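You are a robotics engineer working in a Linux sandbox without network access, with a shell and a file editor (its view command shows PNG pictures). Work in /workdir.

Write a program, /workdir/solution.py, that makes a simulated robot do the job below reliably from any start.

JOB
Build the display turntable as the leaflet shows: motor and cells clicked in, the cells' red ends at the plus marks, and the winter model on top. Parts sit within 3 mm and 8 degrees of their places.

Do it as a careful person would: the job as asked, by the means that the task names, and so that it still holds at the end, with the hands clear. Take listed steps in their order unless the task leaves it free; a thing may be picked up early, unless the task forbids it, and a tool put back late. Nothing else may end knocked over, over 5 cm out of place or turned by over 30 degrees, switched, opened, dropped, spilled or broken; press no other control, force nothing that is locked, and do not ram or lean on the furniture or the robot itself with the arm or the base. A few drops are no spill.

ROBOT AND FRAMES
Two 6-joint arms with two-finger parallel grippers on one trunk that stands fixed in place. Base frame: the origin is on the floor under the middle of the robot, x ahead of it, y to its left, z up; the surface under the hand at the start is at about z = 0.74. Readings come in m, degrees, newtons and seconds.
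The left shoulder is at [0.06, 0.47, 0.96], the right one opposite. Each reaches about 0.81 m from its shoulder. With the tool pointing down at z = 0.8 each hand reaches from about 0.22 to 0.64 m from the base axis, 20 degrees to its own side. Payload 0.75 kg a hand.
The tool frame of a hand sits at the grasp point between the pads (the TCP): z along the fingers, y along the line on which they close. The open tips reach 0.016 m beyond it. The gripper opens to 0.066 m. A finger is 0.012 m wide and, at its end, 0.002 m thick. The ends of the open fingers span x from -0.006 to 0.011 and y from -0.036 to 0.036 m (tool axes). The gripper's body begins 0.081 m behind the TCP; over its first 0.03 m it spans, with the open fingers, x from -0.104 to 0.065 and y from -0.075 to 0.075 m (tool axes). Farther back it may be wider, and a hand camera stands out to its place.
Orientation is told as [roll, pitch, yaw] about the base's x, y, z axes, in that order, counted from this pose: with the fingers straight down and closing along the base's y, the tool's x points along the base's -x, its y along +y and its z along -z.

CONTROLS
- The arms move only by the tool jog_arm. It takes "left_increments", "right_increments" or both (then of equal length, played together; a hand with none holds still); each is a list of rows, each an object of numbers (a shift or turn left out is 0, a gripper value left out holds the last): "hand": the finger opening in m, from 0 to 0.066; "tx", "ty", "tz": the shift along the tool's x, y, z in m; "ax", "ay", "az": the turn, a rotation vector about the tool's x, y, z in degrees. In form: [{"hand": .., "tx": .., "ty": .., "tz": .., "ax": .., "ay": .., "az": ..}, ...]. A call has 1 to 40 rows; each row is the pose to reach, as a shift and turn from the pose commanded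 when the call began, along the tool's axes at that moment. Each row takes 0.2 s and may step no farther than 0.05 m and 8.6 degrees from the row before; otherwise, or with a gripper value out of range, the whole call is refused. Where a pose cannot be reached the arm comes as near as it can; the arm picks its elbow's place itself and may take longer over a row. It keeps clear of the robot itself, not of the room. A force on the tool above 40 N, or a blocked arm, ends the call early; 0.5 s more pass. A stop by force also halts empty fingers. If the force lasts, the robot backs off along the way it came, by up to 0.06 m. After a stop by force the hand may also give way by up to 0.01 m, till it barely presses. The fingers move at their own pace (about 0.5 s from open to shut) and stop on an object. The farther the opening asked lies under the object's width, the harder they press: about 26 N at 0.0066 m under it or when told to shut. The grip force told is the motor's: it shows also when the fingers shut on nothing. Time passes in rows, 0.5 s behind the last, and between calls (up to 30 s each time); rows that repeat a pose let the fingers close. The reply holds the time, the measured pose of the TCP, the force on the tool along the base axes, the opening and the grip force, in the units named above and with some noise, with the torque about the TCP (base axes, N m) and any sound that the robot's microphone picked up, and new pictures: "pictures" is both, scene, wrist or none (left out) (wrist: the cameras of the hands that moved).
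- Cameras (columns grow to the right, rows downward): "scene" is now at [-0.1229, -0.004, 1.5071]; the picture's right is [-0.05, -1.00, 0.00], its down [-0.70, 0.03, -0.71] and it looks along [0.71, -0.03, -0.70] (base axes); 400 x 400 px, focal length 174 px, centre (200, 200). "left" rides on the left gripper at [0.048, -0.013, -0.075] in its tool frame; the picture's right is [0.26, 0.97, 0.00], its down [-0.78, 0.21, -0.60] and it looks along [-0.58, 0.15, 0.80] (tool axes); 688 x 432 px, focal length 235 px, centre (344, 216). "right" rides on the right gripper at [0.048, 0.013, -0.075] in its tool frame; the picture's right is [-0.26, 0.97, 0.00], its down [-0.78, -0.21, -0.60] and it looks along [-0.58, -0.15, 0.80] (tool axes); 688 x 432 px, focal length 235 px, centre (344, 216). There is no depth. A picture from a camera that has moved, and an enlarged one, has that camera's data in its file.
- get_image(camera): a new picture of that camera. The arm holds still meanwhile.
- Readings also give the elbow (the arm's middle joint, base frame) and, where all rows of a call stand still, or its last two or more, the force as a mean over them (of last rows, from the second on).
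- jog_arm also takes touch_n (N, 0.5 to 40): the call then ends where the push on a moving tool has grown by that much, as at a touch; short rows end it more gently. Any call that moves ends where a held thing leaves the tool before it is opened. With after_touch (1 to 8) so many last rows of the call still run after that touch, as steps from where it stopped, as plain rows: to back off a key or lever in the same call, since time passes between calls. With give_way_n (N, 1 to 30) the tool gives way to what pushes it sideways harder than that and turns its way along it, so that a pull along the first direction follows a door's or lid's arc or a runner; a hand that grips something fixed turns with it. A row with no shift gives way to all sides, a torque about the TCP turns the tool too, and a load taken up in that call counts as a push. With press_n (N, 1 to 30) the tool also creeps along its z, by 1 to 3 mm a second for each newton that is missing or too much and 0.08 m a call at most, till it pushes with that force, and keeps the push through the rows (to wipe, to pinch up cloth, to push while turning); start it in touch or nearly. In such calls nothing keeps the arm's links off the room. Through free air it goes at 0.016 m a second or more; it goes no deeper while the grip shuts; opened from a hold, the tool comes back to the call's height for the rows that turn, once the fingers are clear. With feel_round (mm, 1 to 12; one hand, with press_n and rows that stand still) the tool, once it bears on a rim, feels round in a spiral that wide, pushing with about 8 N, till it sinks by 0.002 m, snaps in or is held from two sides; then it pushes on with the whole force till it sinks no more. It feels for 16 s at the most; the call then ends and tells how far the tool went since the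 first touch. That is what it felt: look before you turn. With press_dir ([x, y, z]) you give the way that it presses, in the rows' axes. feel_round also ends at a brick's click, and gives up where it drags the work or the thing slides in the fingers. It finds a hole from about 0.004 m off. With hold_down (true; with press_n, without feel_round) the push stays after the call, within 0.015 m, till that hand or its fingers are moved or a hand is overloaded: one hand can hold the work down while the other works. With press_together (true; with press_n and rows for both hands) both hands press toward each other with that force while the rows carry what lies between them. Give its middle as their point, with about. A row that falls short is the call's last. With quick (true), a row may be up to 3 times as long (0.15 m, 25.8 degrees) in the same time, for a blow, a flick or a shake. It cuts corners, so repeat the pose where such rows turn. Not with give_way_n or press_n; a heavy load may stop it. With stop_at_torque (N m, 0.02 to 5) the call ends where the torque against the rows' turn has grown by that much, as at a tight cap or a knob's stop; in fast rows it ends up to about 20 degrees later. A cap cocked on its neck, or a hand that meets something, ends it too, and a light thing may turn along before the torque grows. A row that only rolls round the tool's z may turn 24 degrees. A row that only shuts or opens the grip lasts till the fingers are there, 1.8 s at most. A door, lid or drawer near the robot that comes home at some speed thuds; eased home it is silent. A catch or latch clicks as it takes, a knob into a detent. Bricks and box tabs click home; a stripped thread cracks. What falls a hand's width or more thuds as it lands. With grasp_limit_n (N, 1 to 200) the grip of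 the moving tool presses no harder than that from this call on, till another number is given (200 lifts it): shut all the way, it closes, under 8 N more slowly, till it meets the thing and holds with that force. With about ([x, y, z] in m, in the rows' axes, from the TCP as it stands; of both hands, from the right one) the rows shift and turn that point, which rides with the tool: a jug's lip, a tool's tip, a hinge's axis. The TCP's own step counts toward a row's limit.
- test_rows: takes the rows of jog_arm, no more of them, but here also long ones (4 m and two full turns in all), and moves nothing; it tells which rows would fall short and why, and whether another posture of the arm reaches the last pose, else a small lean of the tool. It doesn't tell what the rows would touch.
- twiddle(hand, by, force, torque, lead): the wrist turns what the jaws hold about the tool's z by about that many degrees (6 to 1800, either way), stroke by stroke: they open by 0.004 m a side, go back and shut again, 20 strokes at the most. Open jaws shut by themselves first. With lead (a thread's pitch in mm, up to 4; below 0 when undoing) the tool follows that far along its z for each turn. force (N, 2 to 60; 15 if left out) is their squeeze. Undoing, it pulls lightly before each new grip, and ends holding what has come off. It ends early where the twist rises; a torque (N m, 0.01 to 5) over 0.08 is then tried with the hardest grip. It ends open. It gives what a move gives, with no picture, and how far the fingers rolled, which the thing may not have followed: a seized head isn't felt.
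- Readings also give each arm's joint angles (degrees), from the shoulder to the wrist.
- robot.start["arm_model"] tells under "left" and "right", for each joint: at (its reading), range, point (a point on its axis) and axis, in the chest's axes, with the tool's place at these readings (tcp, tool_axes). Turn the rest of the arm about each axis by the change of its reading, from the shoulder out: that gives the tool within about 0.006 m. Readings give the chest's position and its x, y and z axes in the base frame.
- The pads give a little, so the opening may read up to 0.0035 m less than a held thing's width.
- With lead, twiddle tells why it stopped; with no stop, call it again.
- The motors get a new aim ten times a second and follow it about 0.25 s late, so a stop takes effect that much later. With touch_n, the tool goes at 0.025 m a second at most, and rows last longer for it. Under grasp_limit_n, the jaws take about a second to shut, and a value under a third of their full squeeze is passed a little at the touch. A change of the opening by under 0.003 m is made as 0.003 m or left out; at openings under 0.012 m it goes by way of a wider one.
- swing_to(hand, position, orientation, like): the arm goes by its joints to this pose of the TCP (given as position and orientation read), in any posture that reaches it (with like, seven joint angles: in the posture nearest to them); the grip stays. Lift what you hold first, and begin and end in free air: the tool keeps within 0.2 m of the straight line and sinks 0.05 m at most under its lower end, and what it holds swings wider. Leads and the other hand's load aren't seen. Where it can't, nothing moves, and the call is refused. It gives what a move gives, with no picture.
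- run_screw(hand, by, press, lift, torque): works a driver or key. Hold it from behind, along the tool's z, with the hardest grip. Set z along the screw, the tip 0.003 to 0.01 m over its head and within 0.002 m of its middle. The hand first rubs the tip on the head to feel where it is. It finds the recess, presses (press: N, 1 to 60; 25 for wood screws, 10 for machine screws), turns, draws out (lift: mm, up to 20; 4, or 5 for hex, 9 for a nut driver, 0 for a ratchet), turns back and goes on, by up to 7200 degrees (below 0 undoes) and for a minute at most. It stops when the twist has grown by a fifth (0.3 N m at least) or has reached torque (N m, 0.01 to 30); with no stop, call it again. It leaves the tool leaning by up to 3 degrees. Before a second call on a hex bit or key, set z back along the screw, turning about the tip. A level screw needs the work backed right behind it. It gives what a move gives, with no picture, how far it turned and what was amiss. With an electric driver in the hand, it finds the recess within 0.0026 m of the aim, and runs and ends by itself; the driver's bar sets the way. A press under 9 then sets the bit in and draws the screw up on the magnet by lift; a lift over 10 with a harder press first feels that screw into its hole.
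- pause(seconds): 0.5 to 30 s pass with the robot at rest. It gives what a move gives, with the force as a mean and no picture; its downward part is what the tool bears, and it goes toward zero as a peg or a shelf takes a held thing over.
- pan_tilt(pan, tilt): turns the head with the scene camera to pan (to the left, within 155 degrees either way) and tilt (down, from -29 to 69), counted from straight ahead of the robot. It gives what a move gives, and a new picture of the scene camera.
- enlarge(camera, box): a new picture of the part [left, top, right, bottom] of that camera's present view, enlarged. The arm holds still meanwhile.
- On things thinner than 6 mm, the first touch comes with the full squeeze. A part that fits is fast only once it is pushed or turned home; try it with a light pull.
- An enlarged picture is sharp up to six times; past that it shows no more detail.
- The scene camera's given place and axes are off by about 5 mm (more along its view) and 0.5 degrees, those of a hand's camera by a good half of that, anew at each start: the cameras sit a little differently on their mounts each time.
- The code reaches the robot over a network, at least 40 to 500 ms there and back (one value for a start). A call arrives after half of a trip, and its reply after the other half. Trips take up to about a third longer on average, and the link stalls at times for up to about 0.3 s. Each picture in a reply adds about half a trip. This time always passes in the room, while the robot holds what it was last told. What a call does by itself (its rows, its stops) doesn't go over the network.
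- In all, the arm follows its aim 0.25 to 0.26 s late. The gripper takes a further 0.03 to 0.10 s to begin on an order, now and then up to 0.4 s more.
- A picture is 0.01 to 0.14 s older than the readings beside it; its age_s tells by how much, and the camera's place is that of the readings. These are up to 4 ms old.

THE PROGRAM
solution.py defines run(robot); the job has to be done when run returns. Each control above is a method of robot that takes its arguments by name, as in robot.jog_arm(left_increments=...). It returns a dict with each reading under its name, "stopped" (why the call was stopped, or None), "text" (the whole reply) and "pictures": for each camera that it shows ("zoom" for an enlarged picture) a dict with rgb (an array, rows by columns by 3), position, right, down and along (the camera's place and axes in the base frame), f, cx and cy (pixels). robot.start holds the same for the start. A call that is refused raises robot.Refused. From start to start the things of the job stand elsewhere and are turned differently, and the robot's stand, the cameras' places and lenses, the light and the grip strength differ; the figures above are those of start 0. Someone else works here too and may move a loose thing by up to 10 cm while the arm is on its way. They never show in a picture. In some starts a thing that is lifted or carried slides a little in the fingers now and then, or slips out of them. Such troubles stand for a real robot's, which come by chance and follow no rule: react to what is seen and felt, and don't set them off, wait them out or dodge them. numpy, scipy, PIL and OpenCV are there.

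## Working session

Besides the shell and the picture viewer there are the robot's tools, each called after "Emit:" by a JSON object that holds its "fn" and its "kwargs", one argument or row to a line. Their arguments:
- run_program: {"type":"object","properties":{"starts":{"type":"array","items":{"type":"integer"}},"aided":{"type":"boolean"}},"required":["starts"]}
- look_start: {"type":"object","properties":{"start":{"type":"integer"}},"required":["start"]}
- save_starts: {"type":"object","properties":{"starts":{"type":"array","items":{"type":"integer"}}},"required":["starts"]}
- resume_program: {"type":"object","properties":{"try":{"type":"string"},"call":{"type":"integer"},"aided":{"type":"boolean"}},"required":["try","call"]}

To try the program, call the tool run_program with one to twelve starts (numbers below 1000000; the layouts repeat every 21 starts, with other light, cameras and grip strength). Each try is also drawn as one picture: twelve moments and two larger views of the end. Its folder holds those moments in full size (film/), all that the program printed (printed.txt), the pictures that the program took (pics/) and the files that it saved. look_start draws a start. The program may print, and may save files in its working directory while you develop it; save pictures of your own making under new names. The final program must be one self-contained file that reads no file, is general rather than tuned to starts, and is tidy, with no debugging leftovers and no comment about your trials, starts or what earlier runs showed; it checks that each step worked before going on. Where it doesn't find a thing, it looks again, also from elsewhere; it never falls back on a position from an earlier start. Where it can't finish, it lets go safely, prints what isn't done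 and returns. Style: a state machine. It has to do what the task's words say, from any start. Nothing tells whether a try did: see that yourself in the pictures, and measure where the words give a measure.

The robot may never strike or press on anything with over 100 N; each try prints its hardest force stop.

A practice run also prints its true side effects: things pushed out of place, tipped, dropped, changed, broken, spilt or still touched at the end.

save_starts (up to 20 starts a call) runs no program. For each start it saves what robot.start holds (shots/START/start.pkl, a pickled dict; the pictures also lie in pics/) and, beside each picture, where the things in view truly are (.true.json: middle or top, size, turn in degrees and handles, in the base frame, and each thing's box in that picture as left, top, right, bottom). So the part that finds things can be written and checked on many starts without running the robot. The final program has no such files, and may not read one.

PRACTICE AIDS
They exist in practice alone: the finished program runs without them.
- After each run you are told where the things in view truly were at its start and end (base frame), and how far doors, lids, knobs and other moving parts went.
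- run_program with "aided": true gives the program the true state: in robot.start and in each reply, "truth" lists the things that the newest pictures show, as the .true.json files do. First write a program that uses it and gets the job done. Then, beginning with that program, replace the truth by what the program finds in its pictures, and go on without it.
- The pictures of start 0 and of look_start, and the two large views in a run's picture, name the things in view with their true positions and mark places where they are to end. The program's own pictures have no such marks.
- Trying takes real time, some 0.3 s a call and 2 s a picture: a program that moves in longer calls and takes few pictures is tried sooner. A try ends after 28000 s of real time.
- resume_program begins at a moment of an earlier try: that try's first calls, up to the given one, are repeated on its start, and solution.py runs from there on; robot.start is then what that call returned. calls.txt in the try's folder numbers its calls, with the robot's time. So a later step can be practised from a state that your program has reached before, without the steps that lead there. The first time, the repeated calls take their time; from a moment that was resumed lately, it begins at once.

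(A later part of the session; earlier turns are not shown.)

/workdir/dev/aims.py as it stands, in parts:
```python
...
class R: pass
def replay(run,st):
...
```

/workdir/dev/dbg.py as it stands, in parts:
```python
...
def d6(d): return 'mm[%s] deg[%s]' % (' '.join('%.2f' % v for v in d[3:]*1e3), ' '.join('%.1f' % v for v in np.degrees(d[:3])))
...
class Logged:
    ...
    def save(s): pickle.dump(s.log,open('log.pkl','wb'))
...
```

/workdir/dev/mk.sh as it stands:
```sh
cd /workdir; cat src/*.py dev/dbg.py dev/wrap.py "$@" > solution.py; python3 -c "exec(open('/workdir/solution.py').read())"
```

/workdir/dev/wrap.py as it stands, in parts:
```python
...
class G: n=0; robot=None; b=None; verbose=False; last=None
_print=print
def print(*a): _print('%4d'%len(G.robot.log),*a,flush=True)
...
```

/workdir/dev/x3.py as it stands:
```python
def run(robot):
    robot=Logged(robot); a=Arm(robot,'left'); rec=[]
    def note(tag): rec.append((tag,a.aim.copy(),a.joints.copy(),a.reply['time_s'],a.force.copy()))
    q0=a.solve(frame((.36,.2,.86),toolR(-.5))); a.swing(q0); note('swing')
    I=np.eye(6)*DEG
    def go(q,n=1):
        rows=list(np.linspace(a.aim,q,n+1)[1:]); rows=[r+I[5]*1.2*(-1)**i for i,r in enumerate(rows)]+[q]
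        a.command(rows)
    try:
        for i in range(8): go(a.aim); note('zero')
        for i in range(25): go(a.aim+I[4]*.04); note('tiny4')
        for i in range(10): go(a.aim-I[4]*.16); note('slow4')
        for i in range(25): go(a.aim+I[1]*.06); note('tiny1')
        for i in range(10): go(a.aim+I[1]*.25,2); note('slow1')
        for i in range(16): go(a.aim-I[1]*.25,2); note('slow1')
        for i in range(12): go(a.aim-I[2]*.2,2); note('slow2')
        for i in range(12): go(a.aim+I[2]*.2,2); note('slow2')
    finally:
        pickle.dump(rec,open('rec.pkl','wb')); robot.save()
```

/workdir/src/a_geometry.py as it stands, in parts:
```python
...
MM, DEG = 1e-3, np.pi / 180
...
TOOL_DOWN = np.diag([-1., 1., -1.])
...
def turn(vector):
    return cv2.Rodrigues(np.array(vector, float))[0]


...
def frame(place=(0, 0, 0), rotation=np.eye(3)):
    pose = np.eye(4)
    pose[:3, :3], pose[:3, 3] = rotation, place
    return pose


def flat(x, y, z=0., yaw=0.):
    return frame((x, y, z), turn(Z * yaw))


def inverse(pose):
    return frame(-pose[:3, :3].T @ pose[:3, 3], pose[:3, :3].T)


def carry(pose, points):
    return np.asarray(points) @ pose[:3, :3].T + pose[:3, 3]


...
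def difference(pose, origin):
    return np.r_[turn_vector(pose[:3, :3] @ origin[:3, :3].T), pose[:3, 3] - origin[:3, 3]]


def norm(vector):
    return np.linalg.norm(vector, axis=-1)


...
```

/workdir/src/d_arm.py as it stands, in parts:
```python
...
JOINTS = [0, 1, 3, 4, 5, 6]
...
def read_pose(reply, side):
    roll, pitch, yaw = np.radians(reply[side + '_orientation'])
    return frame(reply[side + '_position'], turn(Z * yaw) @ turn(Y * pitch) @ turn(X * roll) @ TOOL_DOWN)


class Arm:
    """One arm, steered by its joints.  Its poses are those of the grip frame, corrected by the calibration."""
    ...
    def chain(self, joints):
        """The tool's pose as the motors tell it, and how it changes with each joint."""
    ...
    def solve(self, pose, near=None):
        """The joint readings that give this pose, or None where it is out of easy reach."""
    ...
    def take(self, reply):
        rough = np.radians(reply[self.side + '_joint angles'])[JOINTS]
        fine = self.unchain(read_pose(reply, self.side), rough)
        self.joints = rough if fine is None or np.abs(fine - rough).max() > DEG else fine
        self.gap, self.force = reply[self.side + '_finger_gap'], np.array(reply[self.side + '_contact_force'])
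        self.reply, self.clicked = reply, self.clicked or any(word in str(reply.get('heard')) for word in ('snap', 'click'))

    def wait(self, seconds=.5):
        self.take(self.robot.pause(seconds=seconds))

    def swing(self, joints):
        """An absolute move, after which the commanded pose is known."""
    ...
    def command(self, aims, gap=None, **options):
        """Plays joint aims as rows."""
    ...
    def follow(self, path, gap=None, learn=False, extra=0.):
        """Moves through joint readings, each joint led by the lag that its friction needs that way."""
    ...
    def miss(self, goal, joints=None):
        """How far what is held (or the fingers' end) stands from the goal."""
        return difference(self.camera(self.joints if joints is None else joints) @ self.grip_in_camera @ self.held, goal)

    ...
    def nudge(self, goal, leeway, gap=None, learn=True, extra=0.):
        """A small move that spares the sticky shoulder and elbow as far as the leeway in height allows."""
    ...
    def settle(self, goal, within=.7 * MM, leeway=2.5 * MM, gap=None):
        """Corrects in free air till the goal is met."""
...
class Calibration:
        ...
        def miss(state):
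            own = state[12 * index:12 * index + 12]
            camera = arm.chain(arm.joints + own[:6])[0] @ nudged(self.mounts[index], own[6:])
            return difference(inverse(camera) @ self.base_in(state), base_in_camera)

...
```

View /tmp/m.png

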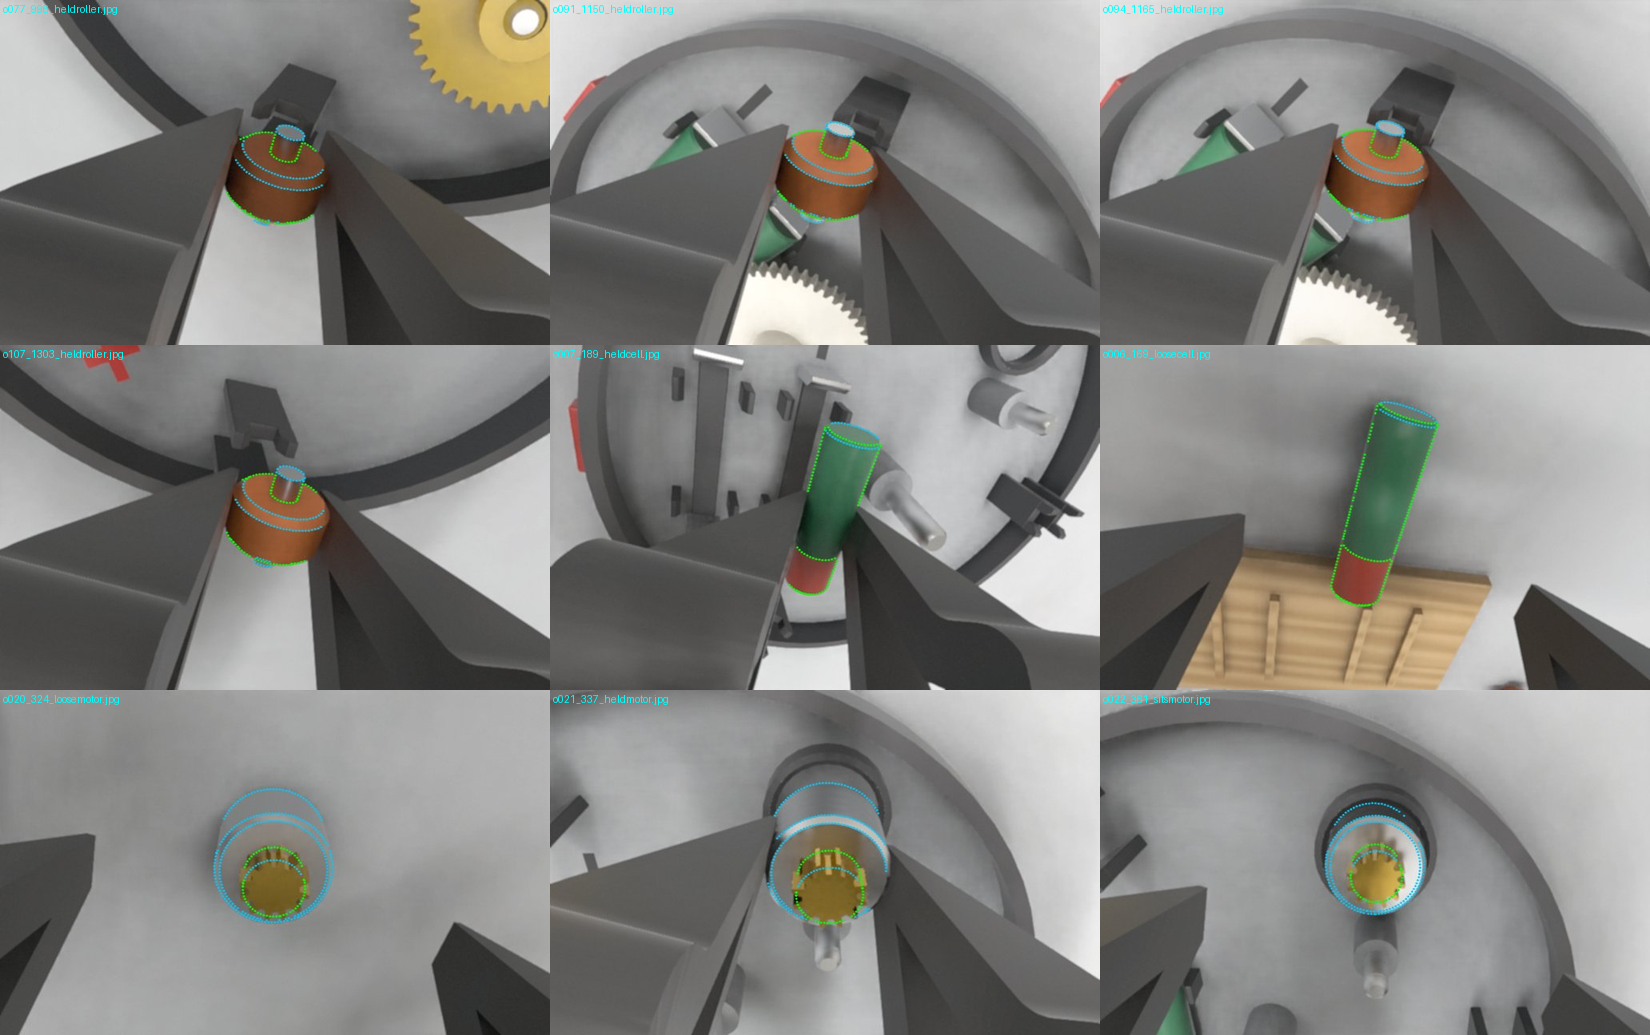

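```bash
cd /workdir; python3 dev/aims.py 017 4 190-219 | cut -c1-200; grep -n "def \|^import\|^exec" dev/x4.py dev/x3.py dev/e6.py | head -30; ls runs
```

```text
191 l 3 daim -0.84 -1.95  1.82  0.07 -3.18 -0.26 | dq -0.59 -0.33  1.77 -0.10 -3.07  0.18 | lag -0.05 -1.69  0.18 -0.01 -0.62 -0.00 | F [3.0, -6.5, -2.4] q [ 67.  37.  91. -19.  44. -11.]
192 l 2 daim  0.52 -0.00 -0.06  0.55  1.21 -0.83 | dq  0.19 -0.13  0.16  0.39  0.66 -0.66 | lag  0.27 -1.56 -0.04  0.16 -0.07 -0.17 | F [2.1, -3.9, -3.0]
193 l 2 daim -0.47  1.76 -0.00 -0.73 -1.27  0.86 | dq -0.18  0.54 -0.05 -0.15 -0.52  0.36 | lag -0.02 -0.33  0.01 -0.42 -0.81  0.33 | F [-1.0, 2.4, 1.3]
194 l 2 daim  0.44 -0.00  0.00 -0.01 -0.15 -0.61 | dq  0.02 -0.07  0.11 -0.04 -0.33 -0.59 | lag  0.40 -0.26 -0.11 -0.39 -0.64  0.31 | F [-0.3, 0.6, 1.0]
197 l 2 daim -0.00  0.00 -0.05  0.03  0.95  0.39 | dq  0.03  0.06 -0.08 -0.07  0.24  0.12 | lag  0.37 -0.33 -0.07 -0.29  0.07  0.58 | F [0.5, -0.8, -0.2]
198 l 2 daim  0.00 -0.00  0.00  0.49 -1.03  0.15 | dq  0.07  0.01  0.08  0.43 -0.21  0.15 | lag  0.30 -0.33 -0.15 -0.23 -0.76  0.58 | F [-0.1, -0.2, 0.8]
199 l 2 daim -0.06  0.00 -0.00 -0.56 -0.17  0.09 | dq  0.02  0.01  0.02 -0.60 -0.57  0.68 | lag  0.22 -0.34 -0.17 -0.19 -0.36 -0.02 | F [0.7, -1.2, 0.2]
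200 l 2 daim -0.38 -0.00  0.00  0.35  0.74 -0.49 | dq -0.20  0.02 -0.10  0.37  0.99 -0.93 | lag  0.04 -0.36 -0.07 -0.21 -0.62  0.43 | F [-1.9, 3.9, 0.5]
201 l 2 daim  0.44 -0.00  0.00 -0.24 -0.48  0.25 | dq -0.01  0.01 -0.06  0.02 -0.40 -0.12 | lag  0.49 -0.37 -0.01 -0.47 -0.69  0.79 | F [-0.4, 2.8, 0.9]
202 l 2 daim  0.05  0.00 -0.00 -0.03  0.05  0.15 | dq  0.18  0.05 -0.13  0.15  0.06  0.17 | lag  0.36 -0.43  0.12 -0.65 -0.70  0.77 | F [-1.8, 2.9, 1.1]
203 l 2 daim -0.05  0.00 -0.00 -0.06  0.67 -0.02 | dq  0.05  0.05 -0.02 -0.14  0.38  0.15 | lag  0.26 -0.48  0.14 -0.57 -0.42  0.60 | F [-0.9, 2.0, 1.1]
204 l 2 daim -0.39 -0.00 -0.02 -0.04 -0.50  0.01 | dq -0.29 -0.03 -0.20  0.10  0.18 -0.30 | lag  0.15 -0.45  0.32 -0.71 -1.09  0.92 | F [-2.2, 5.0, 1.0]
205 l 2 daim  0.42  0.00 -0.20  0.13  0.27 -0.15 | dq  0.08  0.03 -0.05 -0.00  0.04  0.07 | lag  0.50 -0.47  0.17 -0.58 -0.87  0.70 | F [-0.4, 2.3, 0.4]
206 l 2 daim  0.05  0.00 -0.05  0.02  0.07 -0.02 | dq  0.13  0.04 -0.03 -0.02  0.02  0.14 | lag  0.42 -0.51  0.15 -0.54 -0.82  0.54 | F [-1.5, 3.3, 0.0]
207 l 2 daim -0.01  0.69 -0.03 -0.10 -0.30  0.16 | dq  0.08  0.49 -0.06 -0.13 -0.45  0.40 | lag  0.32 -0.32  0.18 -0.50 -0.67  0.31 | F [-0.9, 2.4, 2.1]
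208 l 2 daim -0.38 -0.00 -0.06  0.01  0.51 -0.34 | dq -0.24  0.02  0.03 -0.03  0.01 -0.13 | lag  0.19 -0.34  0.09 -0.47 -0.17  0.11 | F [-0.6, 1.0, 1.4]
209 l 2 daim  0.38  0.51 -0.00 -0.15 -0.91  0.55 | dq  0.08  0.33  0.02 -0.17 -0.59  0.04 | lag  0.50 -0.16  0.07 -0.45 -0.49  0.62 | F [-0.2, 0.0, 0.8]
210 l 2 daim  0.00  0.31 -0.00 -0.05 -0.05  0.16 | dq  0.05  0.39 -0.02 -0.20 -0.12  0.32 | lag  0.45 -0.23  0.08 -0.29 -0.42  0.47 | F [-1.7, 2.0, 1.3]
211 l 2 daim  0.00  0.39  0.00  0.03 -0.58  0.18 | dq  0.08  0.20 -0.03 -0.13  0.08  0.25 | lag  0.37 -0.04  0.11 -0.13 -1.08  0.39 | F [-1.6, 2.7, 2.7]
212 l 2 daim -0.06  0.20 -0.00  0.15 -0.12 -0.31 | dq -0.09  0.11  0.07  0.30 -0.32 -0.53 | lag  0.41  0.05  0.05 -0.27 -0.88  0.61 | F [-2.3, 4.7, 7.6]
213 l 2 daim  0.04  0.14  0.00 -0.52 -0.25  0.50 | dq  0.05  0.16 -0.05 -0.08  0.03  0.21 | lag  0.39  0.02  0.10 -0.71 -1.15  0.91 | F [-2.8, 7.1, 7.9]
214 l 2 daim -0.02  0.16  0.00 -0.02 -0.05  0.04 | dq  0.00  0.04 -0.03 -0.00 -0.01  0.01 | lag  0.37  0.14  0.12 -0.73 -1.20  0.94 | F [-3.7, 7.2, 9.5]
215 l 2 daim -0.02  0.34 -0.01  0.00  0.01 -0.00 | dq  0.15  0.26  0.01 -0.59 -0.08  0.58 | lag  0.20  0.22  0.11 -0.13 -1.10  0.36 | F [-2.4, 5.6, 9.4]
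216 l 2 daim -0.27 -0.08  0.00  0.34 -0.22 -0.27 | dq -0.08  0.23  0.02  0.23 -0.31 -0.16 | lag  0.01 -0.09  0.09 -0.03 -1.01  0.25 | F [-1.1, 3.7, 8.8]
217 l 2 daim -0.00  0.25  0.00 -0.11 -0.28  0.53 | dq -0.00  0.04 -0.07  0.01  0.02 -0.01 | lag  0.01  0.12  0.15 -0.14 -1.31  0.80 | F [-5.1, 7.3, 16.8]
218 l 2 daim  0.00  0.34 -0.04 -0.02  0.08 -0.03 | dq -0.04  0.04 -0.10  0.15  0.12  0.04 | lag  0.05  0.43  0.22 -0.31 -1.35  0.74 | F [-5.1, 9.8, 14.2]
219 l 2 daim  0.00  0.34 -0.10 -0.33  0.14 -0.05 | dq  0.10  0.05 -0.04 -0.33  0.07  0.31 | lag -0.04  0.72  0.15 -0.31 -1.28  0.38 | F [-6.6, 9.6, 18.8]
dev/x4.py:2:    def rep(s,a,goal,tag):
dev/x4.py:4:    def take(s,a,kind,pose,R):
dev/x4.py:17:    def seat(s,a,kind,seat,entry,forces=()):
dev/x4.py:24:        def nudge(*x,**k): orig(*x,**k); s.rep(a,g,'  step')
dev/x4.py:38:def run(robot):
dev/x4.py:42:def go(robot):
dev/x4.py:48:    def choose(a,c,seats,yaws):
dev/x3.py:1:def run(robot):
dev/x3.py:3:    def note(tag): rec.append((tag,a.aim.copy(),a.joints.copy(),a.reply['time_s'],a.force.copy()))
dev/x3.py:6:    def go(q,n=1):
dev/e6.py:1:def look(b,h,P,az,el,dist,flip,z=(2.5,)):
dev/e6.py:10:def run(robot):
002_start1
003_start0
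004_start0
005_start11
006_start19
007_start12
007_start4
007_start6
007_start7
008_start0
008_start1
008_start2
008_start3
008_start4
008_start5
008_start6
008_start7
008_start8
008_start9
009_start4
010_start4
011_start4
012_start4
013_start4
014_start4
015_start4
016_start4
017_start4
```

```bash
cd /workdir; cat > dev/noise.py <<'E'
exec(open('/workdir/dev/aims.py').read().split("if __name__")[0])
L=pickle.load(open('runs/017_start4/log.pkl','rb'))
r=R(); r.start=pickle.load(open('/workdir/shots/4/start.pkl','rb')); a=Arm(r,'right')
P=[];Q=[];F=[]
for n,k,rep in L[200:300]:
    if 'right_position' in rep: P.append(np.r_[np.array(rep['right_position'])*1e3,rep['right_orientation']]); Q.append(rep['right_joint angles']); a.take(rep); F.append(np.degrees(a.joints))
for x in (P,Q,F): print(np.array(x).mean(0),np.array(x).std(0))
print(np.array(P)[:6]); print(np.array(Q)[:6])
a=Arm(r,'left')
for i in range(190,219):
    rep=L[i][2]
    if 'left_position' in rep:
        a.take(rep); q=np.array(rep['left_joint angles'])[JOINTS]; print(i+1,q,np.degrees(a.joints)-q,d6(difference(read_pose(rep,'left'),a.chain(np.radians(q))[0])))
E
python3 dev/noise.py
```

```text
[ 293.97 -508.16 1047.79   -2.1    -1.1     0.5 ] [0.04 0.22 0.02 0.   0.   0.  ]
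[ -7.6 -24.    0.  116.1  -1.9  86.6  -8.1] [0. 0. 0. 0. 0. 0. 0.]
[ -7.7  -24.03 116.1   -1.94  86.59  -8.11] [0.05 0.01 0.01 0.   0.01 0.05]
[[ 293.9 -507.8 1047.8   -2.1   -1.1    0.5]
 [ 293.9 -507.8 1047.8   -2.1   -1.1    0.5]
 [ 293.9 -507.8 1047.8   -2.1   -1.1    0.5]
 [ 293.9 -507.8 1047.8   -2.1   -1.1    0.5]
 [ 293.9 -507.8 1047.8   -2.1   -1.1    0.5]
 [ 293.9 -507.8 1047.8   -2.1   -1.1    0.5]]
[[ -7.6 -24.    0.  116.1  -1.9  86.6  -8.1]
 [ -7.6 -24.    0.  116.1  -1.9  86.6  -8.1]
 [ -7.6 -24.    0.  116.1  -1.9  86.6  -8.1]
 [ -7.6 -24.    0.  116.1  -1.9  86.6  -8.1]
 [ -7.6 -24.    0.  116.1  -1.9  86.6  -8.1]
 [ -7.6 -24.    0.  116.1  -1.9  86.6  -8.1]]
191 [ 66.9  36.6  91.6 -19.3  44.4 -10.7] [ 0.01  0.06 -0.11  0.15  0.01 -0.18] mm[-0.20 -0.54 -0.14] deg[-0.0 0.1 -0.1]
192 [ 67.1  36.5  91.7 -18.9  45.  -11.4] [-0.    0.03 -0.05  0.14  0.06 -0.14] mm[-0.26 -0.03 -0.19] deg[0.0 0.1 -0.0]
193 [ 66.9  37.   91.7 -19.   44.4 -11.1] [ 0.02  0.07 -0.1   0.09  0.14 -0.08] mm[-0.26 -0.04 -0.26] deg[0.1 0.1 -0.0]
194 [ 66.9  37.   91.7 -19.   44.2 -11.8] [0.04 0.   0.02 0.05 0.01 0.03] mm[-0.48 -0.05 -0.12] deg[0.0 0.0 0.0]
197 [ 67.   37.1  91.7 -19.1  44.3 -11.6] [-0.03 -0.04 -0.06  0.08  0.15 -0.05] mm[0.13 0.09 0.51] deg[0.0 0.0 0.1]
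198 [ 67.   37.1  91.7 -18.6  44.2 -11.5] [ 0.04 -0.03  0.01  0.01  0.04 -0.  ] mm[-0.38 -0.05 0.18] deg[0.0 0.0 -0.0]
199 [ 67.   37.1  91.7 -19.1  43.7 -10.9] [ 0.06 -0.02  0.03 -0.09 -0.02  0.08] mm[-0.31 -0.16 0.11] deg[-0.0 -0.1 -0.0]
200 [ 66.8  37.1  91.7 -18.8  44.6 -11.7] [ 0.06  0.   -0.07 -0.02  0.07 -0.05] mm[-0.32 -0.42 0.28] deg[0.0 -0.0 -0.1]
201 [ 66.8  37.1  91.6 -18.8  44.3 -11.9] [ 0.06  0.01 -0.03 -0.   -0.03  0.03] mm[-0.36 -0.49 0.03] deg[-0.1 -0.0 -0.0]
202 [ 67.   37.2  91.6 -18.8  44.3 -11.6] [ 0.04 -0.03 -0.15  0.15  0.03 -0.1 ] mm[-0.22 -1.15 0.89] deg[-0.2 0.0 -0.0]
203 [ 67.1  37.2  91.5 -18.8  44.7 -11.6] [-0.01  0.02 -0.07  0.01  0.02  0.05] mm[0.21 -0.30 0.16] deg[-0.1 -0.0 0.1]
204 [ 66.8  37.2  91.3 -18.8  44.8 -11.7] [ 0.   -0.01 -0.08  0.11  0.09 -0.16] mm[-0.12 -0.25 0.37] deg[0.0 0.1 -0.1]
205 [ 66.9  37.2  91.3 -18.8  44.9 -11.7] [-0.02  0.01 -0.13  0.11  0.03 -0.09] mm[0.20 -0.58 0.40] deg[-0.1 0.0 0.0]
206 [ 67.   37.2  91.2 -18.8  44.9 -11.6] [ 0.01  0.05 -0.06  0.09  0.06 -0.05] mm[-0.21 -0.07 -0.26] deg[0.0 0.1 0.0]
207 [ 67.1  37.7  91.2 -18.9  44.4 -11.2] [-0.01  0.04 -0.11  0.06  0.1  -0.05] mm[0.14 -0.22 0.12] deg[0.0 0.0 0.0]
208 [ 66.8  37.7  91.2 -18.9  44.4 -11.3] [ 0.05  0.06 -0.08  0.03  0.11 -0.09] mm[-0.34 -0.15 -0.18] deg[0.1 0.0 -0.1]
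209 [ 66.9  38.1  91.2 -19.   43.9 -11.3] [ 0.02 -0.02 -0.06 -0.04  0.02 -0.04] mm[0.10 -0.44 0.45] deg[-0.0 -0.1 -0.1]
210 [ 67.   38.4  91.2 -19.3  43.8 -11. ] [-0.03  0.07 -0.08  0.06 -0.   -0.03] mm[0.19 -0.20 -0.29] deg[-0.0 0.0 0.0]
211 [ 67.   38.7  91.2 -19.4  43.8 -10.7] [ 0.05 -0.03 -0.11  0.03  0.08 -0.07] mm[-0.16 -0.74 0.72] deg[-0.0 -0.0 -0.1]
212 [ 66.9  38.8  91.2 -19.   43.6 -11.3] [ 0.06 -0.02 -0.04 -0.08 -0.04 -0.  ] mm[-0.08 -0.70 0.47] deg[-0.1 -0.1 -0.1]
213 [ 67.   38.9  91.2 -19.2  43.5 -11.1] [ 0.01  0.03 -0.09  0.04  0.09  0.  ] mm[-0.01 -0.24 0.08] deg[0.0 0.0 0.0]
214 [ 67.   38.9  91.2 -19.2  43.5 -11.1] [ 0.01  0.07 -0.12  0.04  0.08  0.01] mm[-0.01 -0.34 -0.12] deg[0.0 0.0 0.0]
215 [ 67.1  39.2  91.2 -19.7  43.4 -10.5] [ 0.06  0.03 -0.11 -0.06  0.09 -0.01] mm[-0.16 -0.51 0.22] deg[0.0 -0.1 -0.1]
216 [ 67.1  39.5  91.1 -19.5  43.2 -10.7] [-0.02 -0.04  0.01 -0.02 -0.02  0.03] mm[0.22 -0.05 0.31] deg[-0.0 -0.0 0.0]
217 [ 67.1  39.5  91.1 -19.6  43.1 -10.6] [-0.02  0.01 -0.06  0.09  0.1  -0.08] mm[0.04 0.05 0.13] deg[0.0 0.1 0.0]
218 [ 67.   39.5  91.  -19.4  43.2 -10.7] [ 0.04  0.04 -0.06  0.03  0.12  0.05] mm[-0.37 0.00 -0.17] deg[0.1 0.0 0.1]
219 [ 67.1  39.6  91.  -19.8  43.2 -10.3] [ 0.04 -0.   -0.09  0.11  0.19 -0.04] mm[-0.39 -0.16 0.34] deg[0.1 0.1 0.0]
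```

```bash
cd /workdir; cat > dev/x5.py <<'E'
def run(robot):
    G.robot=robot=Logged(robot)
    a=Arm(robot,'left'); r=Arm(robot,'right'); r.swing(r.solve(frame((.28,-.5,1.03),TOOL_DOWN)))
    P=frame((.36,.08,.83),turn(Z*-.9)@TOOL_DOWN); q=a.solve(P); a.swing(q); a.follow([q]); a.settle(P)
    def series(tag,f,n=10):
        Q=[];M=[]
        for i in range(n): f(i); Q.append(np.degrees(a.aim-a.joints)); M.append(a.miss(P)[3:]*1e3)
        Q=np.array(Q);M=np.array(M); _print(tag,'lag',Q.mean(0),'sd',Q.std(0),'| miss',M.mean(0),'sd',M.std(0))
        _print('    ',' '.join('%.1f,%.1f'%tuple(m[:2]) for m in M))
    series('pause',lambda i:a.wait())
    series('1 row',lambda i:a.command([a.aim]))
    series('4 rows',lambda i:a.command([a.aim]*4))
    series('12 rows',lambda i:a.command([a.aim]*12),8)
    def rowpause(i): a.command([a.aim]); a.wait(1.5)
    series('row+pause',rowpause,8)
    def other(i): robot.jog_arm(right_increments=[dict(tx=0)]); a.wait()
    series('other arm',other,6)
    def updown(i): a.command([a.aim+np.eye(6)[1]*DEG*(-2.5),a.aim,a.aim])
    series('updown',updown,10)
    series('nudge',lambda i:a.nudge(P,3*MM),14)
    def touch(i): a.command([a.aim]*2,touch_n=10)
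    series('touch',touch,8)
    robot.save()
E
sh dev/mk.sh dev/x5.py
```

```text
(no output)
```

Emit:
{"fn": "run_program", "kwargs": {
  "starts": [4],
  "aided": true
}}

```text
start 4: the program ran to its end; ended at 140 s after 103 calls; force stops 0; side effects: none; picture: runs/018_start4/film.png
truly, at the start (base frame, m): turntable base middle [0.468, -0.015, 0.768], turned -93.0 degrees; small gear middle [0.308, 0.149, 0.746], turned 175.0 degrees; large gear middle [0.569, 0.156, 0.746], turned -113.0 degrees; orange roller middle [0.527, 0.371, 0.749], turned -109.0 degrees; orange roller middle [0.554, 0.302, 0.749], turned -84.0 degrees; orange roller middle [0.681, 0.179, 0.749], turned -161.0 degrees; turntable platter middle [0.577, -0.265, 0.758], turned 166.0 degrees; mounted winter model middle [0.371, -0.353, 0.766], turned 89.0 degrees; small motor middle [0.433, 0.155, 0.752], turned -20.0 degrees; green cell middle [0.442, 0.292, 0.75], turned -4.0 degrees; green cell middle [0.475, 0.207, 0.747], turned -146.0 degrees; cell rest middle [0.496, 0.285, 0.745], turned -90.0 degrees; roller rest middle [0.606, 0.285, 0.744], turned -90.0 degrees
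truly, at the end (base frame, m): turntable base middle [0.468, -0.015, 0.768], turned -93.0 degrees; small gear middle [0.308, 0.149, 0.746], turned 175.0 degrees; large gear middle [0.569, 0.156, 0.746], turned -113.0 degrees; orange roller middle [0.527, 0.371, 0.749], turned -109.0 degrees; orange roller middle [0.554, 0.302, 0.749], turned -84.0 degrees; orange roller middle [0.681, 0.179, 0.749], turned -161.0 degrees; turntable platter middle [0.577, -0.265, 0.758], turned 166.0 degrees; mounted winter model middle [0.371, -0.353, 0.766], turned 89.0 degrees; small motor middle [0.433, 0.155, 0.752], turned -20.0 degrees; green cell middle [0.442, 0.292, 0.75], turned -4.0 degrees; green cell middle [0.475, 0.207, 0.747], turned -146.0 degrees; cell rest middle [0.496, 0.285, 0.745], turned -90.0 degrees; roller rest middle [0.606, 0.285, 0.744], turned -90.0 degrees; turntable leaflet middle [0.819, 0.034, 0.873], turned -90.0 degrees
pause lag [-0.14 -1.68 -0.17  0.08  0.02 -0.03] sd [0.02 0.09 0.06 0.   0.04 0.02] | miss [0.44 0.46 3.35] sd [0.1  0.16 0.52]
     0.4,0.1 0.4,0.2 0.3,0.3 0.3,0.4 0.3,0.5 0.3,0.5 0.5,0.5 0.5,0.6 0.5,0.6 0.5,0.6
1 row lag [-0.1  -1.48 -0.26  0.08  0.02  0.01] sd [0.   0.07 0.06 0.   0.05 0.  ] | miss [0.68 0.76 4.67] sd [0.07 0.04 0.34]
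     0.6,0.7 0.7,0.7 0.7,0.7 0.7,0.7 0.8,0.7 0.6,0.8 0.6,0.8 0.7,0.8 0.7,0.8 0.7,0.8
4 rows lag [-0.1  -1.32 -0.21  0.1  -0.06  0.01] sd [0.02 0.06 0.04 0.03 0.05 0.02] | miss [0.94 0.53 6.26] sd [0.18 0.06 0.52]
     0.7,0.4 0.8,0.5 0.8,0.5 0.8,0.5 1.0,0.6 1.0,0.6 1.0,0.6 1.1,0.6 1.2,0.6 1.2,0.6
12 rows lag [-0.08 -1.14 -0.21  0.2  -0.07 -0.02] sd [0.01 0.06 0.04 0.   0.04 0.01] | miss [1.51 0.52 7.83] sd [0.1  0.04 0.43]
     1.3,0.6 1.4,0.5 1.5,0.5 1.5,0.5 1.5,0.6 1.5,0.6 1.6,0.6 1.6,0.6
row+pause lag [-0.09 -0.98 -0.25  0.2  -0.05 -0.03] sd [0.   0.01 0.03 0.   0.04 0.  ] | miss [1.56 0.35 8.99] sd [0.06 0.03 0.22]
     1.4,0.4 1.5,0.3 1.5,0.3 1.5,0.3 1.5,0.3 1.5,0.3 1.6,0.3 1.6,0.3
other arm lag [-0.09 -0.93 -0.24  0.2  -0.08 -0.02] sd [0.   0.03 0.05 0.   0.07 0.  ] | miss [1.65 0.33 9.46] sd [0.01 0.01 0.07]
     1.6,0.3 1.6,0.3 1.6,0.3 1.6,0.3 1.7,0.3 1.7,0.3
updown lag [ 0.05 -0.4  -0.34 -0.11 -0.14  0.14] sd [0.18 0.11 0.17 0.06 0.23 0.18] | miss [ 1.86  0.18 13.53] sd [1.55 1.03 0.85]
     1.8,0.1 5.1,1.0 4.3,1.9 1.6,1.0 1.6,0.5 1.9,0.8 0.2,-0.6 0.3,-0.6 0.5,-0.5 1.0,-1.8
nudge lag [ 0.01 -1.01 -0.29 -0.06 -0.06  0.05] sd [0.12 0.66 0.06 0.16 0.2  0.13] | miss [-0.11 -0.07 -0.87] sd [0.5  0.45 1.66]
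     1.2,-0.1 0.0,0.0 -0.2,0.0 -0.4,0.0 -0.5,0.0 -0.5,0.1 -0.6,-0.0 0.6,-0.9 -0.5,1.1 0.2,0.4 -0.5,-0.6 -0.1,-0.3 -0.1,-0.3 -0.1,-0.3
touch lag [-0.17 -1.57 -0.32 -0.17 -0.04  0.27] sd [0.01 0.05 0.04 0.   0.04 0.01] | miss [ 0.05 -0.34  2.37] sd [0.11 0.18 0.44]
     -0.2,-0.1 -0.1,-0.1 0.0,-0.2 0.1,-0.2 0.0,-0.4 0.1,-0.5 0.2,-0.5 0.2,-0.5
```

```bash
cd /workdir; cat > dev/x5.py <<'E'
def run(robot):
    G.robot=robot=Logged(robot)
    a=Arm(robot,'left'); r=Arm(robot,'right'); r.swing(r.solve(frame((.28,-.5,1.03),TOOL_DOWN)))
    rng=np.random.default_rng(0)
    q=np.radians([67,31,91,-19,44,-11]); a.swing(q); a.follow([q]); a.wait(3)
    E=np.eye(6)*DEG
    for j in (3,4,0):
        A=[];Q=[];O=[]
        for s in [1]*14+[-1]*14:
            q0=a.joints; a.command([a.aim+E[j]*.15*s]); Q.append(np.degrees(a.joints-q0)[j]); A.append(np.degrees(a.aim-a.joints)[j])
        _print('ramp',j,'\n  dq ',np.array(Q),'\n  lag',np.array(A))
    for amp in ((),(.8,-.6,.4,-.2),(1.5,-1.2,.9,-.7,.5,-.35,.2,-.1)):
        base=a.aim.copy(); Lg=[]
        for i in range(14):
            t=base+(E[3]*rng.uniform(-.6,.6)+E[4]*rng.uniform(-.6,.6)); a.command([t+x*(E[3]+E[4]+E[5]) for x in amp]+[t]); Lg.append(np.degrees(a.aim-a.joints))
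        Lg=np.array(Lg); _print('dither',amp,Lg.mean(0),Lg.std(0)); a.command([base])
    for n in (1,4):
        D=[]
        for i in range(10):
            q0=a.joints; a.command(list(np.linspace(a.aim,a.aim+E[1]*.35,n+1)[1:])); D.append(np.degrees(a.joints-q0))
        _print('shoulder',n); _print(np.array(D).T)
        a.command([a.aim-E[1]*4.5]); a.command([a.aim+E[1]*1.])
    robot.save()
E
sh dev/mk.sh dev/x5.py
```

```text
(no output)
```

Emit:
{"fn": "run_program", "kwargs": {
  "starts": [4],
  "aided": true
}}

```text
start 4: the program ran to its end; ended at 183 s after 157 calls; force stops 0; side effects: none; picture: runs/019_start4/film.png
truly, at the start (base frame, m): turntable base middle [0.468, -0.015, 0.768], turned -93.0 degrees; small gear middle [0.308, 0.149, 0.746], turned 175.0 degrees; large gear middle [0.569, 0.156, 0.746], turned -113.0 degrees; orange roller middle [0.527, 0.371, 0.749], turned -109.0 degrees; orange roller middle [0.554, 0.302, 0.749], turned -84.0 degrees; orange roller middle [0.681, 0.179, 0.749], turned -161.0 degrees; turntable platter middle [0.577, -0.265, 0.758], turned 166.0 degrees; mounted winter model middle [0.371, -0.353, 0.766], turned 89.0 degrees; small motor middle [0.433, 0.155, 0.752], turned -20.0 degrees; green cell middle [0.442, 0.292, 0.75], turned -4.0 degrees; green cell middle [0.475, 0.207, 0.747], turned -146.0 degrees; cell rest middle [0.496, 0.285, 0.745], turned -90.0 degrees; roller rest middle [0.606, 0.285, 0.744], turned -90.0 degrees
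truly, at the end (base frame, m): turntable base middle [0.468, -0.015, 0.768], turned -93.0 degrees; small gear middle [0.308, 0.149, 0.746], turned 175.0 degrees; large gear middle [0.569, 0.156, 0.746], turned -113.0 degrees; orange roller middle [0.527, 0.371, 0.749], turned -109.0 degrees; orange roller middle [0.554, 0.302, 0.749], turned -84.0 degrees; orange roller middle [0.681, 0.179, 0.749], turned -161.0 degrees; turntable platter middle [0.577, -0.265, 0.758], turned 166.0 degrees; mounted winter model middle [0.371, -0.353, 0.766], turned 89.0 degrees; small motor middle [0.433, 0.155, 0.752], turned -20.0 degrees; green cell middle [0.442, 0.292, 0.75], turned -4.0 degrees; green cell middle [0.475, 0.207, 0.747], turned -146.0 degrees; cell rest middle [0.496, 0.285, 0.745], turned -90.0 degrees; roller rest middle [0.606, 0.285, 0.744], turned -90.0 degrees
ramp 3 
  dq  [ 0.01  0.22  0.01 -0.01  0.27  0.   -0.04  0.32  0.34  0.13  0.01 -0.03  0.16  0.21  0.   -0.01  0.    0.03 -0.28  0.02  0.   -0.25 -0.2  -0.19 -0.02 -0.25  0.06 -0.28] 
  lag [ 0.09  0.02  0.16  0.32  0.2   0.34  0.53  0.36  0.18  0.2   0.34  0.51  0.5   0.44  0.28  0.14 -0.02 -0.2  -0.08 -0.25 -0.4  -0.31 -0.25 -0.21 -0.34 -0.24 -0.45 -0.33]
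ramp 4 
  dq  [ 0.02  0.   -0.08  0.44  0.    0.71 -0.1   0.04  0.03  0.25  0.    0.42  0.01  0.04 -0.    0.04 -0.22  0.04 -0.42  0.02  0.03 -0.1  -0.56 -0.09  0.01 -0.03  0.01  0.03] 
  lag [-0.06  0.09  0.32  0.03  0.18 -0.37 -0.12 -0.01  0.11  0.01  0.15 -0.12  0.02  0.13 -0.02 -0.21 -0.14 -0.34 -0.07 -0.23 -0.41 -0.46 -0.05 -0.1  -0.26 -0.38 -0.55 -0.72]
ramp 0 
  dq  [-0.    0.07  0.05  0.    0.22  0.11  0.23  0.16  0.16  0.44  0.24  0.06  0.08  0.14  0.01 -0.07 -0.14 -0.13 -0.17 -0.19 -0.11 -0.25 -0.16 -0.09 -0.2  -0.06 -0.28 -0.15] 
  lag [ 0.05  0.14  0.24  0.38  0.31  0.35  0.27  0.26  0.25 -0.05 -0.13 -0.05  0.02  0.03 -0.13 -0.21 -0.22 -0.24 -0.22 -0.18 -0.22 -0.12 -0.11 -0.16 -0.11 -0.2  -0.07 -0.08]
dither () [-0.02 -1.   -0.31 -0.06 -0.07  0.03] [0.02 0.03 0.03 0.14 0.23 0.14]
dither (0.8, -0.6, 0.4, -0.2) [-0.04 -0.97 -0.32 -0.12 -0.09  0.12] [0.05 0.03 0.05 0.12 0.15 0.2 ]
dither (1.5, -1.2, 0.9, -0.7, 0.5, -0.35, 0.2, -0.1) [ 0.   -0.94 -0.27 -0.05 -0.15  0.07] [0.05 0.02 0.09 0.14 0.2  0.14]
shoulder 1
[[ 0.05 -0.02 -0.01 -0.02 -0.    0.03 -0.   -0.06  0.01  0.02]
 [-0.    0.06  0.22  0.56  0.17  0.45  0.14  0.38  0.4   0.32]
 [ 0.07  0.05 -0.04 -0.07  0.12 -0.    0.02  0.03  0.05 -0.08]
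 [-0.13  0.29  0.03  0.08 -0.04 -0.03 -0.    0.05 -0.09 -0.11]
 [-0.26 -0.1   0.03  0.18 -0.39  0.18 -0.28  0.01  0.23 -0.13]
 [ 0.22 -0.29 -0.05 -0.06  0.03 -0.04 -0.03 -0.12  0.18  0.12]]
shoulder 4
[[ 0.04 -0.03 -0.02 -0.02  0.01  0.01 -0.03  0.01 -0.   -0.03]
 [ 0.    0.01  0.29  0.33  0.53  0.15  0.2   0.46  0.27  0.5 ]
 [-0.01 -0.    0.1  -0.03  0.04  0.03  0.04 -0.06  0.1  -0.01]
 [ 0.04  0.02  0.1  -0.04 -0.15 -0.18  0.35  0.1  -0.07 -0.07]
 [-0.17  0.05 -0.15 -0.42  0.63 -0.28 -0.12  0.4  -0.54  0.47]
 [ 0.07 -0.17 -0.06  0.01  0.18  0.21 -0.35 -0.31  0.19  0.36]]
```

```bash
cd /workdir; cat > dev/x5.py <<'E'
def run(robot):
    G.robot=robot=Logged(robot)
    a=Arm(robot,'left'); r=Arm(robot,'right'); r.swing(r.solve(frame((.28,-.5,1.03),TOOL_DOWN)))
    q=np.radians([67,29,91,-19,44,-11]); E=np.eye(6)*DEG
    for tag,f in (('plain4',lambda p,t:list(np.linspace(p,t,5)[1:])),('plain4 again',lambda p,t:list(np.linspace(p,t,5)[1:])),
                  ('roll3',lambda p,t:[t+E[5]*3,t]),('roll3,-2',lambda p,t:[t+E[5]*3,t-E[5]*2,t]),('roll1.2',lambda p,t:[t+E[5]*1.2,t]),('hold',lambda p,t:[t,t,t,t]),('roll6',lambda p,t:[t+E[5]*6,t,t])):
        a.swing(q); a.command([q+E[1]*1.5]); a.wait(1); D=[]; P=[]
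        for i in range(12):
            a.command(f(a.aim,a.aim+E[1]*.35)); D.append(np.degrees(a.aim-a.joints)); P.append(difference(a.chain(a.joints)[0],a.chain(a.aim)[0])[3:]*1e3)
        D=np.array(D); _print(tag,'sd',D.std(0),'pos sd',np.std(P,0)); _print(D.T[1:])
    robot.save()
E
sh dev/mk.sh dev/x5.py
```

```text
(no output)
```

Emit:
{"fn": "run_program", "kwargs": {
  "starts": [4]
}}

```text
start 4: the program ran to its end; ended at 138 s after 106 calls; force stops 0; side effects: none; picture: runs/020_start4/film.png
truly, at the start (base frame, m): turntable base middle [0.468, -0.015, 0.768], turned -93.0 degrees; small gear middle [0.308, 0.149, 0.746], turned 175.0 degrees; large gear middle [0.569, 0.156, 0.746], turned -113.0 degrees; orange roller middle [0.527, 0.371, 0.749], turned -109.0 degrees; orange roller middle [0.554, 0.302, 0.749], turned -84.0 degrees; orange roller middle [0.681, 0.179, 0.749], turned -161.0 degrees; turntable platter middle [0.577, -0.265, 0.758], turned 166.0 degrees; mounted winter model middle [0.371, -0.353, 0.766], turned 89.0 degrees; small motor middle [0.433, 0.155, 0.752], turned -20.0 degrees; green cell middle [0.442, 0.292, 0.75], turned -4.0 degrees; green cell middle [0.475, 0.207, 0.747], turned -146.0 degrees; cell rest middle [0.496, 0.285, 0.745], turned -90.0 degrees; roller rest middle [0.606, 0.285, 0.744], turned -90.0 degrees
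truly, at the end (base frame, m): turntable base middle [0.468, -0.015, 0.768], turned -93.0 degrees; small gear middle [0.308, 0.149, 0.746], turned 175.0 degrees; large gear middle [0.569, 0.156, 0.746], turned -113.0 degrees; orange roller middle [0.527, 0.371, 0.749], turned -109.0 degrees; orange roller middle [0.554, 0.302, 0.749], turned -84.0 degrees; orange roller middle [0.681, 0.179, 0.749], turned -161.0 degrees; turntable platter middle [0.577, -0.265, 0.758], turned 166.0 degrees; mounted winter model middle [0.371, -0.353, 0.766], turned 89.0 degrees; small motor middle [0.433, 0.155, 0.752], turned -20.0 degrees; green cell middle [0.442, 0.292, 0.75], turned -4.0 degrees; green cell middle [0.475, 0.207, 0.747], turned -146.0 degrees; cell rest middle [0.496, 0.285, 0.745], turned -90.0 degrees; roller rest middle [0.606, 0.285, 0.744], turned -90.0 degrees
.39 -0.34 -0.4  -0.23 -0.23 -0.23 -0.24 -0.28 -0.24 -0.26 -0.32]
 [-0.08  0.11 -0.17 -0.12 -0.16  0.23  0.06  0.05 -0.05 -0.1  -0.12 -0.26]
 [-0.23  0.07 -0.05 -0.03  0.16  0.13  0.06 -0.44 -0.02 -0.37  0.09 -0.36]
 [-0.06 -0.16  0.09  0.22  0.14  0.01  0.16 -0.2  -0.22 -0.05 -0.15  0.2 ]]
roll3 sd [0.02 0.08 0.04 0.1  0.12 0.2 ] pos sd [0.3  0.57 0.86]
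[[-0.34 -0.6  -0.48 -0.54 -0.4  -0.34 -0.43 -0.5  -0.4  -0.45 -0.37 -0.38]
 [-0.34 -0.36 -0.34 -0.31 -0.32 -0.33 -0.27 -0.26 -0.27 -0.23 -0.26 -0.26]
 [ 0.03 -0.04 -0.06 -0.17 -0.02 -0.07  0.11  0.01 -0.12 -0.1   0.08  0.19]
 [ 0.08 -0.14 -0.24 -0.29 -0.3  -0.03  0.01 -0.26 -0.12 -0.04 -0.05 -0.08]
 [-0.36  0.13 -0.47 -0.   -0.2  -0.19 -0.09 -0.09 -0.33 -0.15 -0.3  -0.63]]
roll3,-2 sd [0.03 0.06 0.05 0.1  0.12 0.22] pos sd [0.43 0.48 0.7 ]
[[-0.48 -0.46 -0.36 -0.54 -0.5  -0.53 -0.43 -0.49 -0.35 -0.4  -0.53 -0.39]
 [-0.25 -0.29 -0.35 -0.38 -0.34 -0.32 -0.36 -0.28 -0.28 -0.3  -0.33 -0.23]
 [-0.2  -0.09  0.14 -0.1   0.04 -0.09  0.01 -0.02  0.01  0.06 -0.2  -0.16]
 [-0.07 -0.07  0.03 -0.11  0.03  0.11 -0.13 -0.21 -0.34 -0.14 -0.21 -0.23]
 [ 0.62  0.37 -0.18  0.29  0.07  0.36  0.31  0.07  0.01 -0.06  0.15  0.42]]
roll1.2 sd [0.06 0.12 0.04 0.13 0.15 0.21] pos sd [0.6  0.68 1.13]
[[-0.53 -0.61 -0.53 -0.57 -0.42 -0.48 -0.3  -0.3  -0.39 -0.47 -0.23 -0.31]
 [-0.22 -0.16 -0.24 -0.13 -0.17 -0.22 -0.23 -0.22 -0.25 -0.21 -0.23 -0.13]
 [ 0.16  0.01  0.08 -0.31  0.07 -0.2   0.04 -0.08 -0.18 -0.01  0.04 -0.03]
 [-0.23 -0.49 -0.28 -0.21  0.02 -0.08 -0.01  0.03 -0.16 -0.28 -0.24 -0.33]
 [-0.34 -0.12 -0.62  0.19 -0.21  0.02 -0.24 -0.01  0.08 -0.34 -0.32 -0.2 ]]
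hold sd [0.05 0.12 0.04 0.13 0.14 0.24] pos sd [0.42 0.56 1.16]
[[-0.32 -0.48 -0.69 -0.55 -0.59 -0.44 -0.45 -0.35 -0.31 -0.37 -0.44 -0.23]
 [-0.22 -0.22 -0.22 -0.24 -0.27 -0.28 -0.18 -0.27 -0.27 -0.29 -0.31 -0.22]
 [ 0.15  0.13 -0.12  0.13  0.11  0.2  -0.06 -0.25  0.11  0.08 -0.07 -0.02]
 [-0.06  0.02 -0.26  0.3  -0.15  0.02 -0.07  0.16  0.1   0.16  0.05  0.  ]
 [-0.48 -0.44  0.27  0.04  0.02 -0.18  0.06  0.31  0.09 -0.02  0.19  0.14]]
roll6 sd [0.02 0.1  0.06 0.14 0.16 0.26] pos sd [0.27 0.61 0.8 ]
[[-0.47 -0.41 -0.56 -0.57 -0.49 -0.47 -0.25 -0.36 -0.52 -0.43 -0.53 -0.61]
 [-0.28 -0.35 -0.29 -0.33 -0.19 -0.26 -0.29 -0.32 -0.24 -0.15 -0.23 -0.14]
 [-0.02 -0.17 -0.    0.14  0.12  0.05 -0.16  0.08 -0.13 -0.25  0.21  0.13]
 [-0.07  0.07 -0.16 -0.16 -0.28 -0.14 -0.01 -0.12 -0.56 -0.3  -0.28 -0.35]
 [-0.32 -0.12 -0.05 -0.43 -0.5  -0.56  0.3  -0.19  0.08  0.18 -0.23 -0.06]]
```

```bash
cd /workdir; head -12 runs/020_start4/printed.txt
```

```text
plain4 sd [0.03 0.12 0.06 0.14 0.18 0.22] pos sd [0.46 0.96 1.22]
[[-0.26 -0.35 -0.16 -0.49 -0.29 -0.15 -0.23 -0.49 -0.52 -0.31 -0.43 -0.35]
 [-0.21 -0.26 -0.32 -0.31 -0.3  -0.37 -0.37 -0.37 -0.39 -0.39 -0.38 -0.43]
 [-0.21 -0.29 -0.21 -0.23  0.01 -0.03 -0.1  -0.19 -0.07  0.25 -0.08 -0.06]
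 [ 0.1  -0.14  0.07  0.06  0.1   0.34 -0.   -0.37 -0.06  0.26 -0.18 -0.08]
 [ 0.3   0.48  0.34  0.32  0.06  0.02  0.07  0.13  0.13 -0.36 -0.08 -0.09]]
plain4 again sd [0.02 0.12 0.06 0.13 0.2  0.15] pos sd [0.35 0.86 1.25]
[[-0.38 -0.38 -0.31 -0.52 -0.35 -0.42 -0.24 -0.47 -0.12 -0.29 -0.1  -0.27]
 [-0.26 -0.39 -0.34 -0.4  -0.23 -0.23 -0.23 -0.24 -0.28 -0.24 -0.26 -0.32]
 [-0.08  0.11 -0.17 -0.12 -0.16  0.23  0.06  0.05 -0.05 -0.1  -0.12 -0.26]
 [-0.23  0.07 -0.05 -0.03  0.16  0.13  0.06 -0.44 -0.02 -0.37  0.09 -0.36]
 [-0.06 -0.16  0.09  0.22  0.14  0.01  0.16 -0.2  -0.22 -0.05 -0.15  0.2 ]]
```

```bash
cd /workdir; cat > dev/an17.py <<'E'
exec(open('/workdir/dev/aims.py').read().split("if __name__")[0])
L=pickle.load(open('runs/017_start4/log.pkl','rb'))
last={}
for i,(n,k,rep) in enumerate(L):
    T=rep.get('truth')
    if T and i+1 in (226,310,361,503,849,962,1075,1242,1330,1333,1343,1384) or T and i+1==len(L):
        b=[t for t in T if t['name']=='turntable base']
        if b: B=flat(*b[0]['middle'][:2],.748,b[0]['turn']*DEG if 'turn' in b[0] else 0); last=b[0]
        print(i+1,[(t['name'][-9:],np.round(carry(inverse(B),t['middle'])*1e3,1).tolist()) for t in T if norm(np.array(t['middle'][:2])-B[:2,3])<.1],last['middle'],last.get('turn'))
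print(last)
out,A=replay('017',4)
o=[x for x in out if x[1]=='left' and (160<x[0]<245 or 260<x[0]<500 or 925<x[0]<1330)]
D=np.array([np.r_[np.degrees(b[4]-a[3]),np.degrees(b[4]-b[3]),b[5]['left_contact_force'][2],b[2]] for a,b in zip(o,o[1:])])
from scipy.ndimage import median_filter
off=median_filter(D[:,6:12],(41,1))
for j in (0,2,3,4,5):
    d=D[:,j]-off[:,j]; lag=D[:,6+j]-off[:,j]; ok=(D[:,12]<5)
    print(j,' '.join('[%.1f,%.1f) %.2f±%.2f n%d'%(lo,hi,lag[m].mean(),lag[m].std(),m.sum()) for lo,hi in zip([-99,-3,-1,-.5,-.2,.2,.5,1,3],[-3,-1,-.5,-.2,.2,.5,1,3,99]) for m in [ok&(d>=lo)&(d<hi)] if m.sum()>2))
E
python3 dev/an17.py
```

```text
Traceback (most recent call last):
  File "/workdir/dev/an17.py", line 8, in <module>
    if b: B=flat(*b[0]['middle'][:2],.748,b[0]['turn']*DEG if 'turn' in b[0] else 0); last=b[0]
                  ~~~~^^^^^^^^^^
KeyError: 'middle'
```

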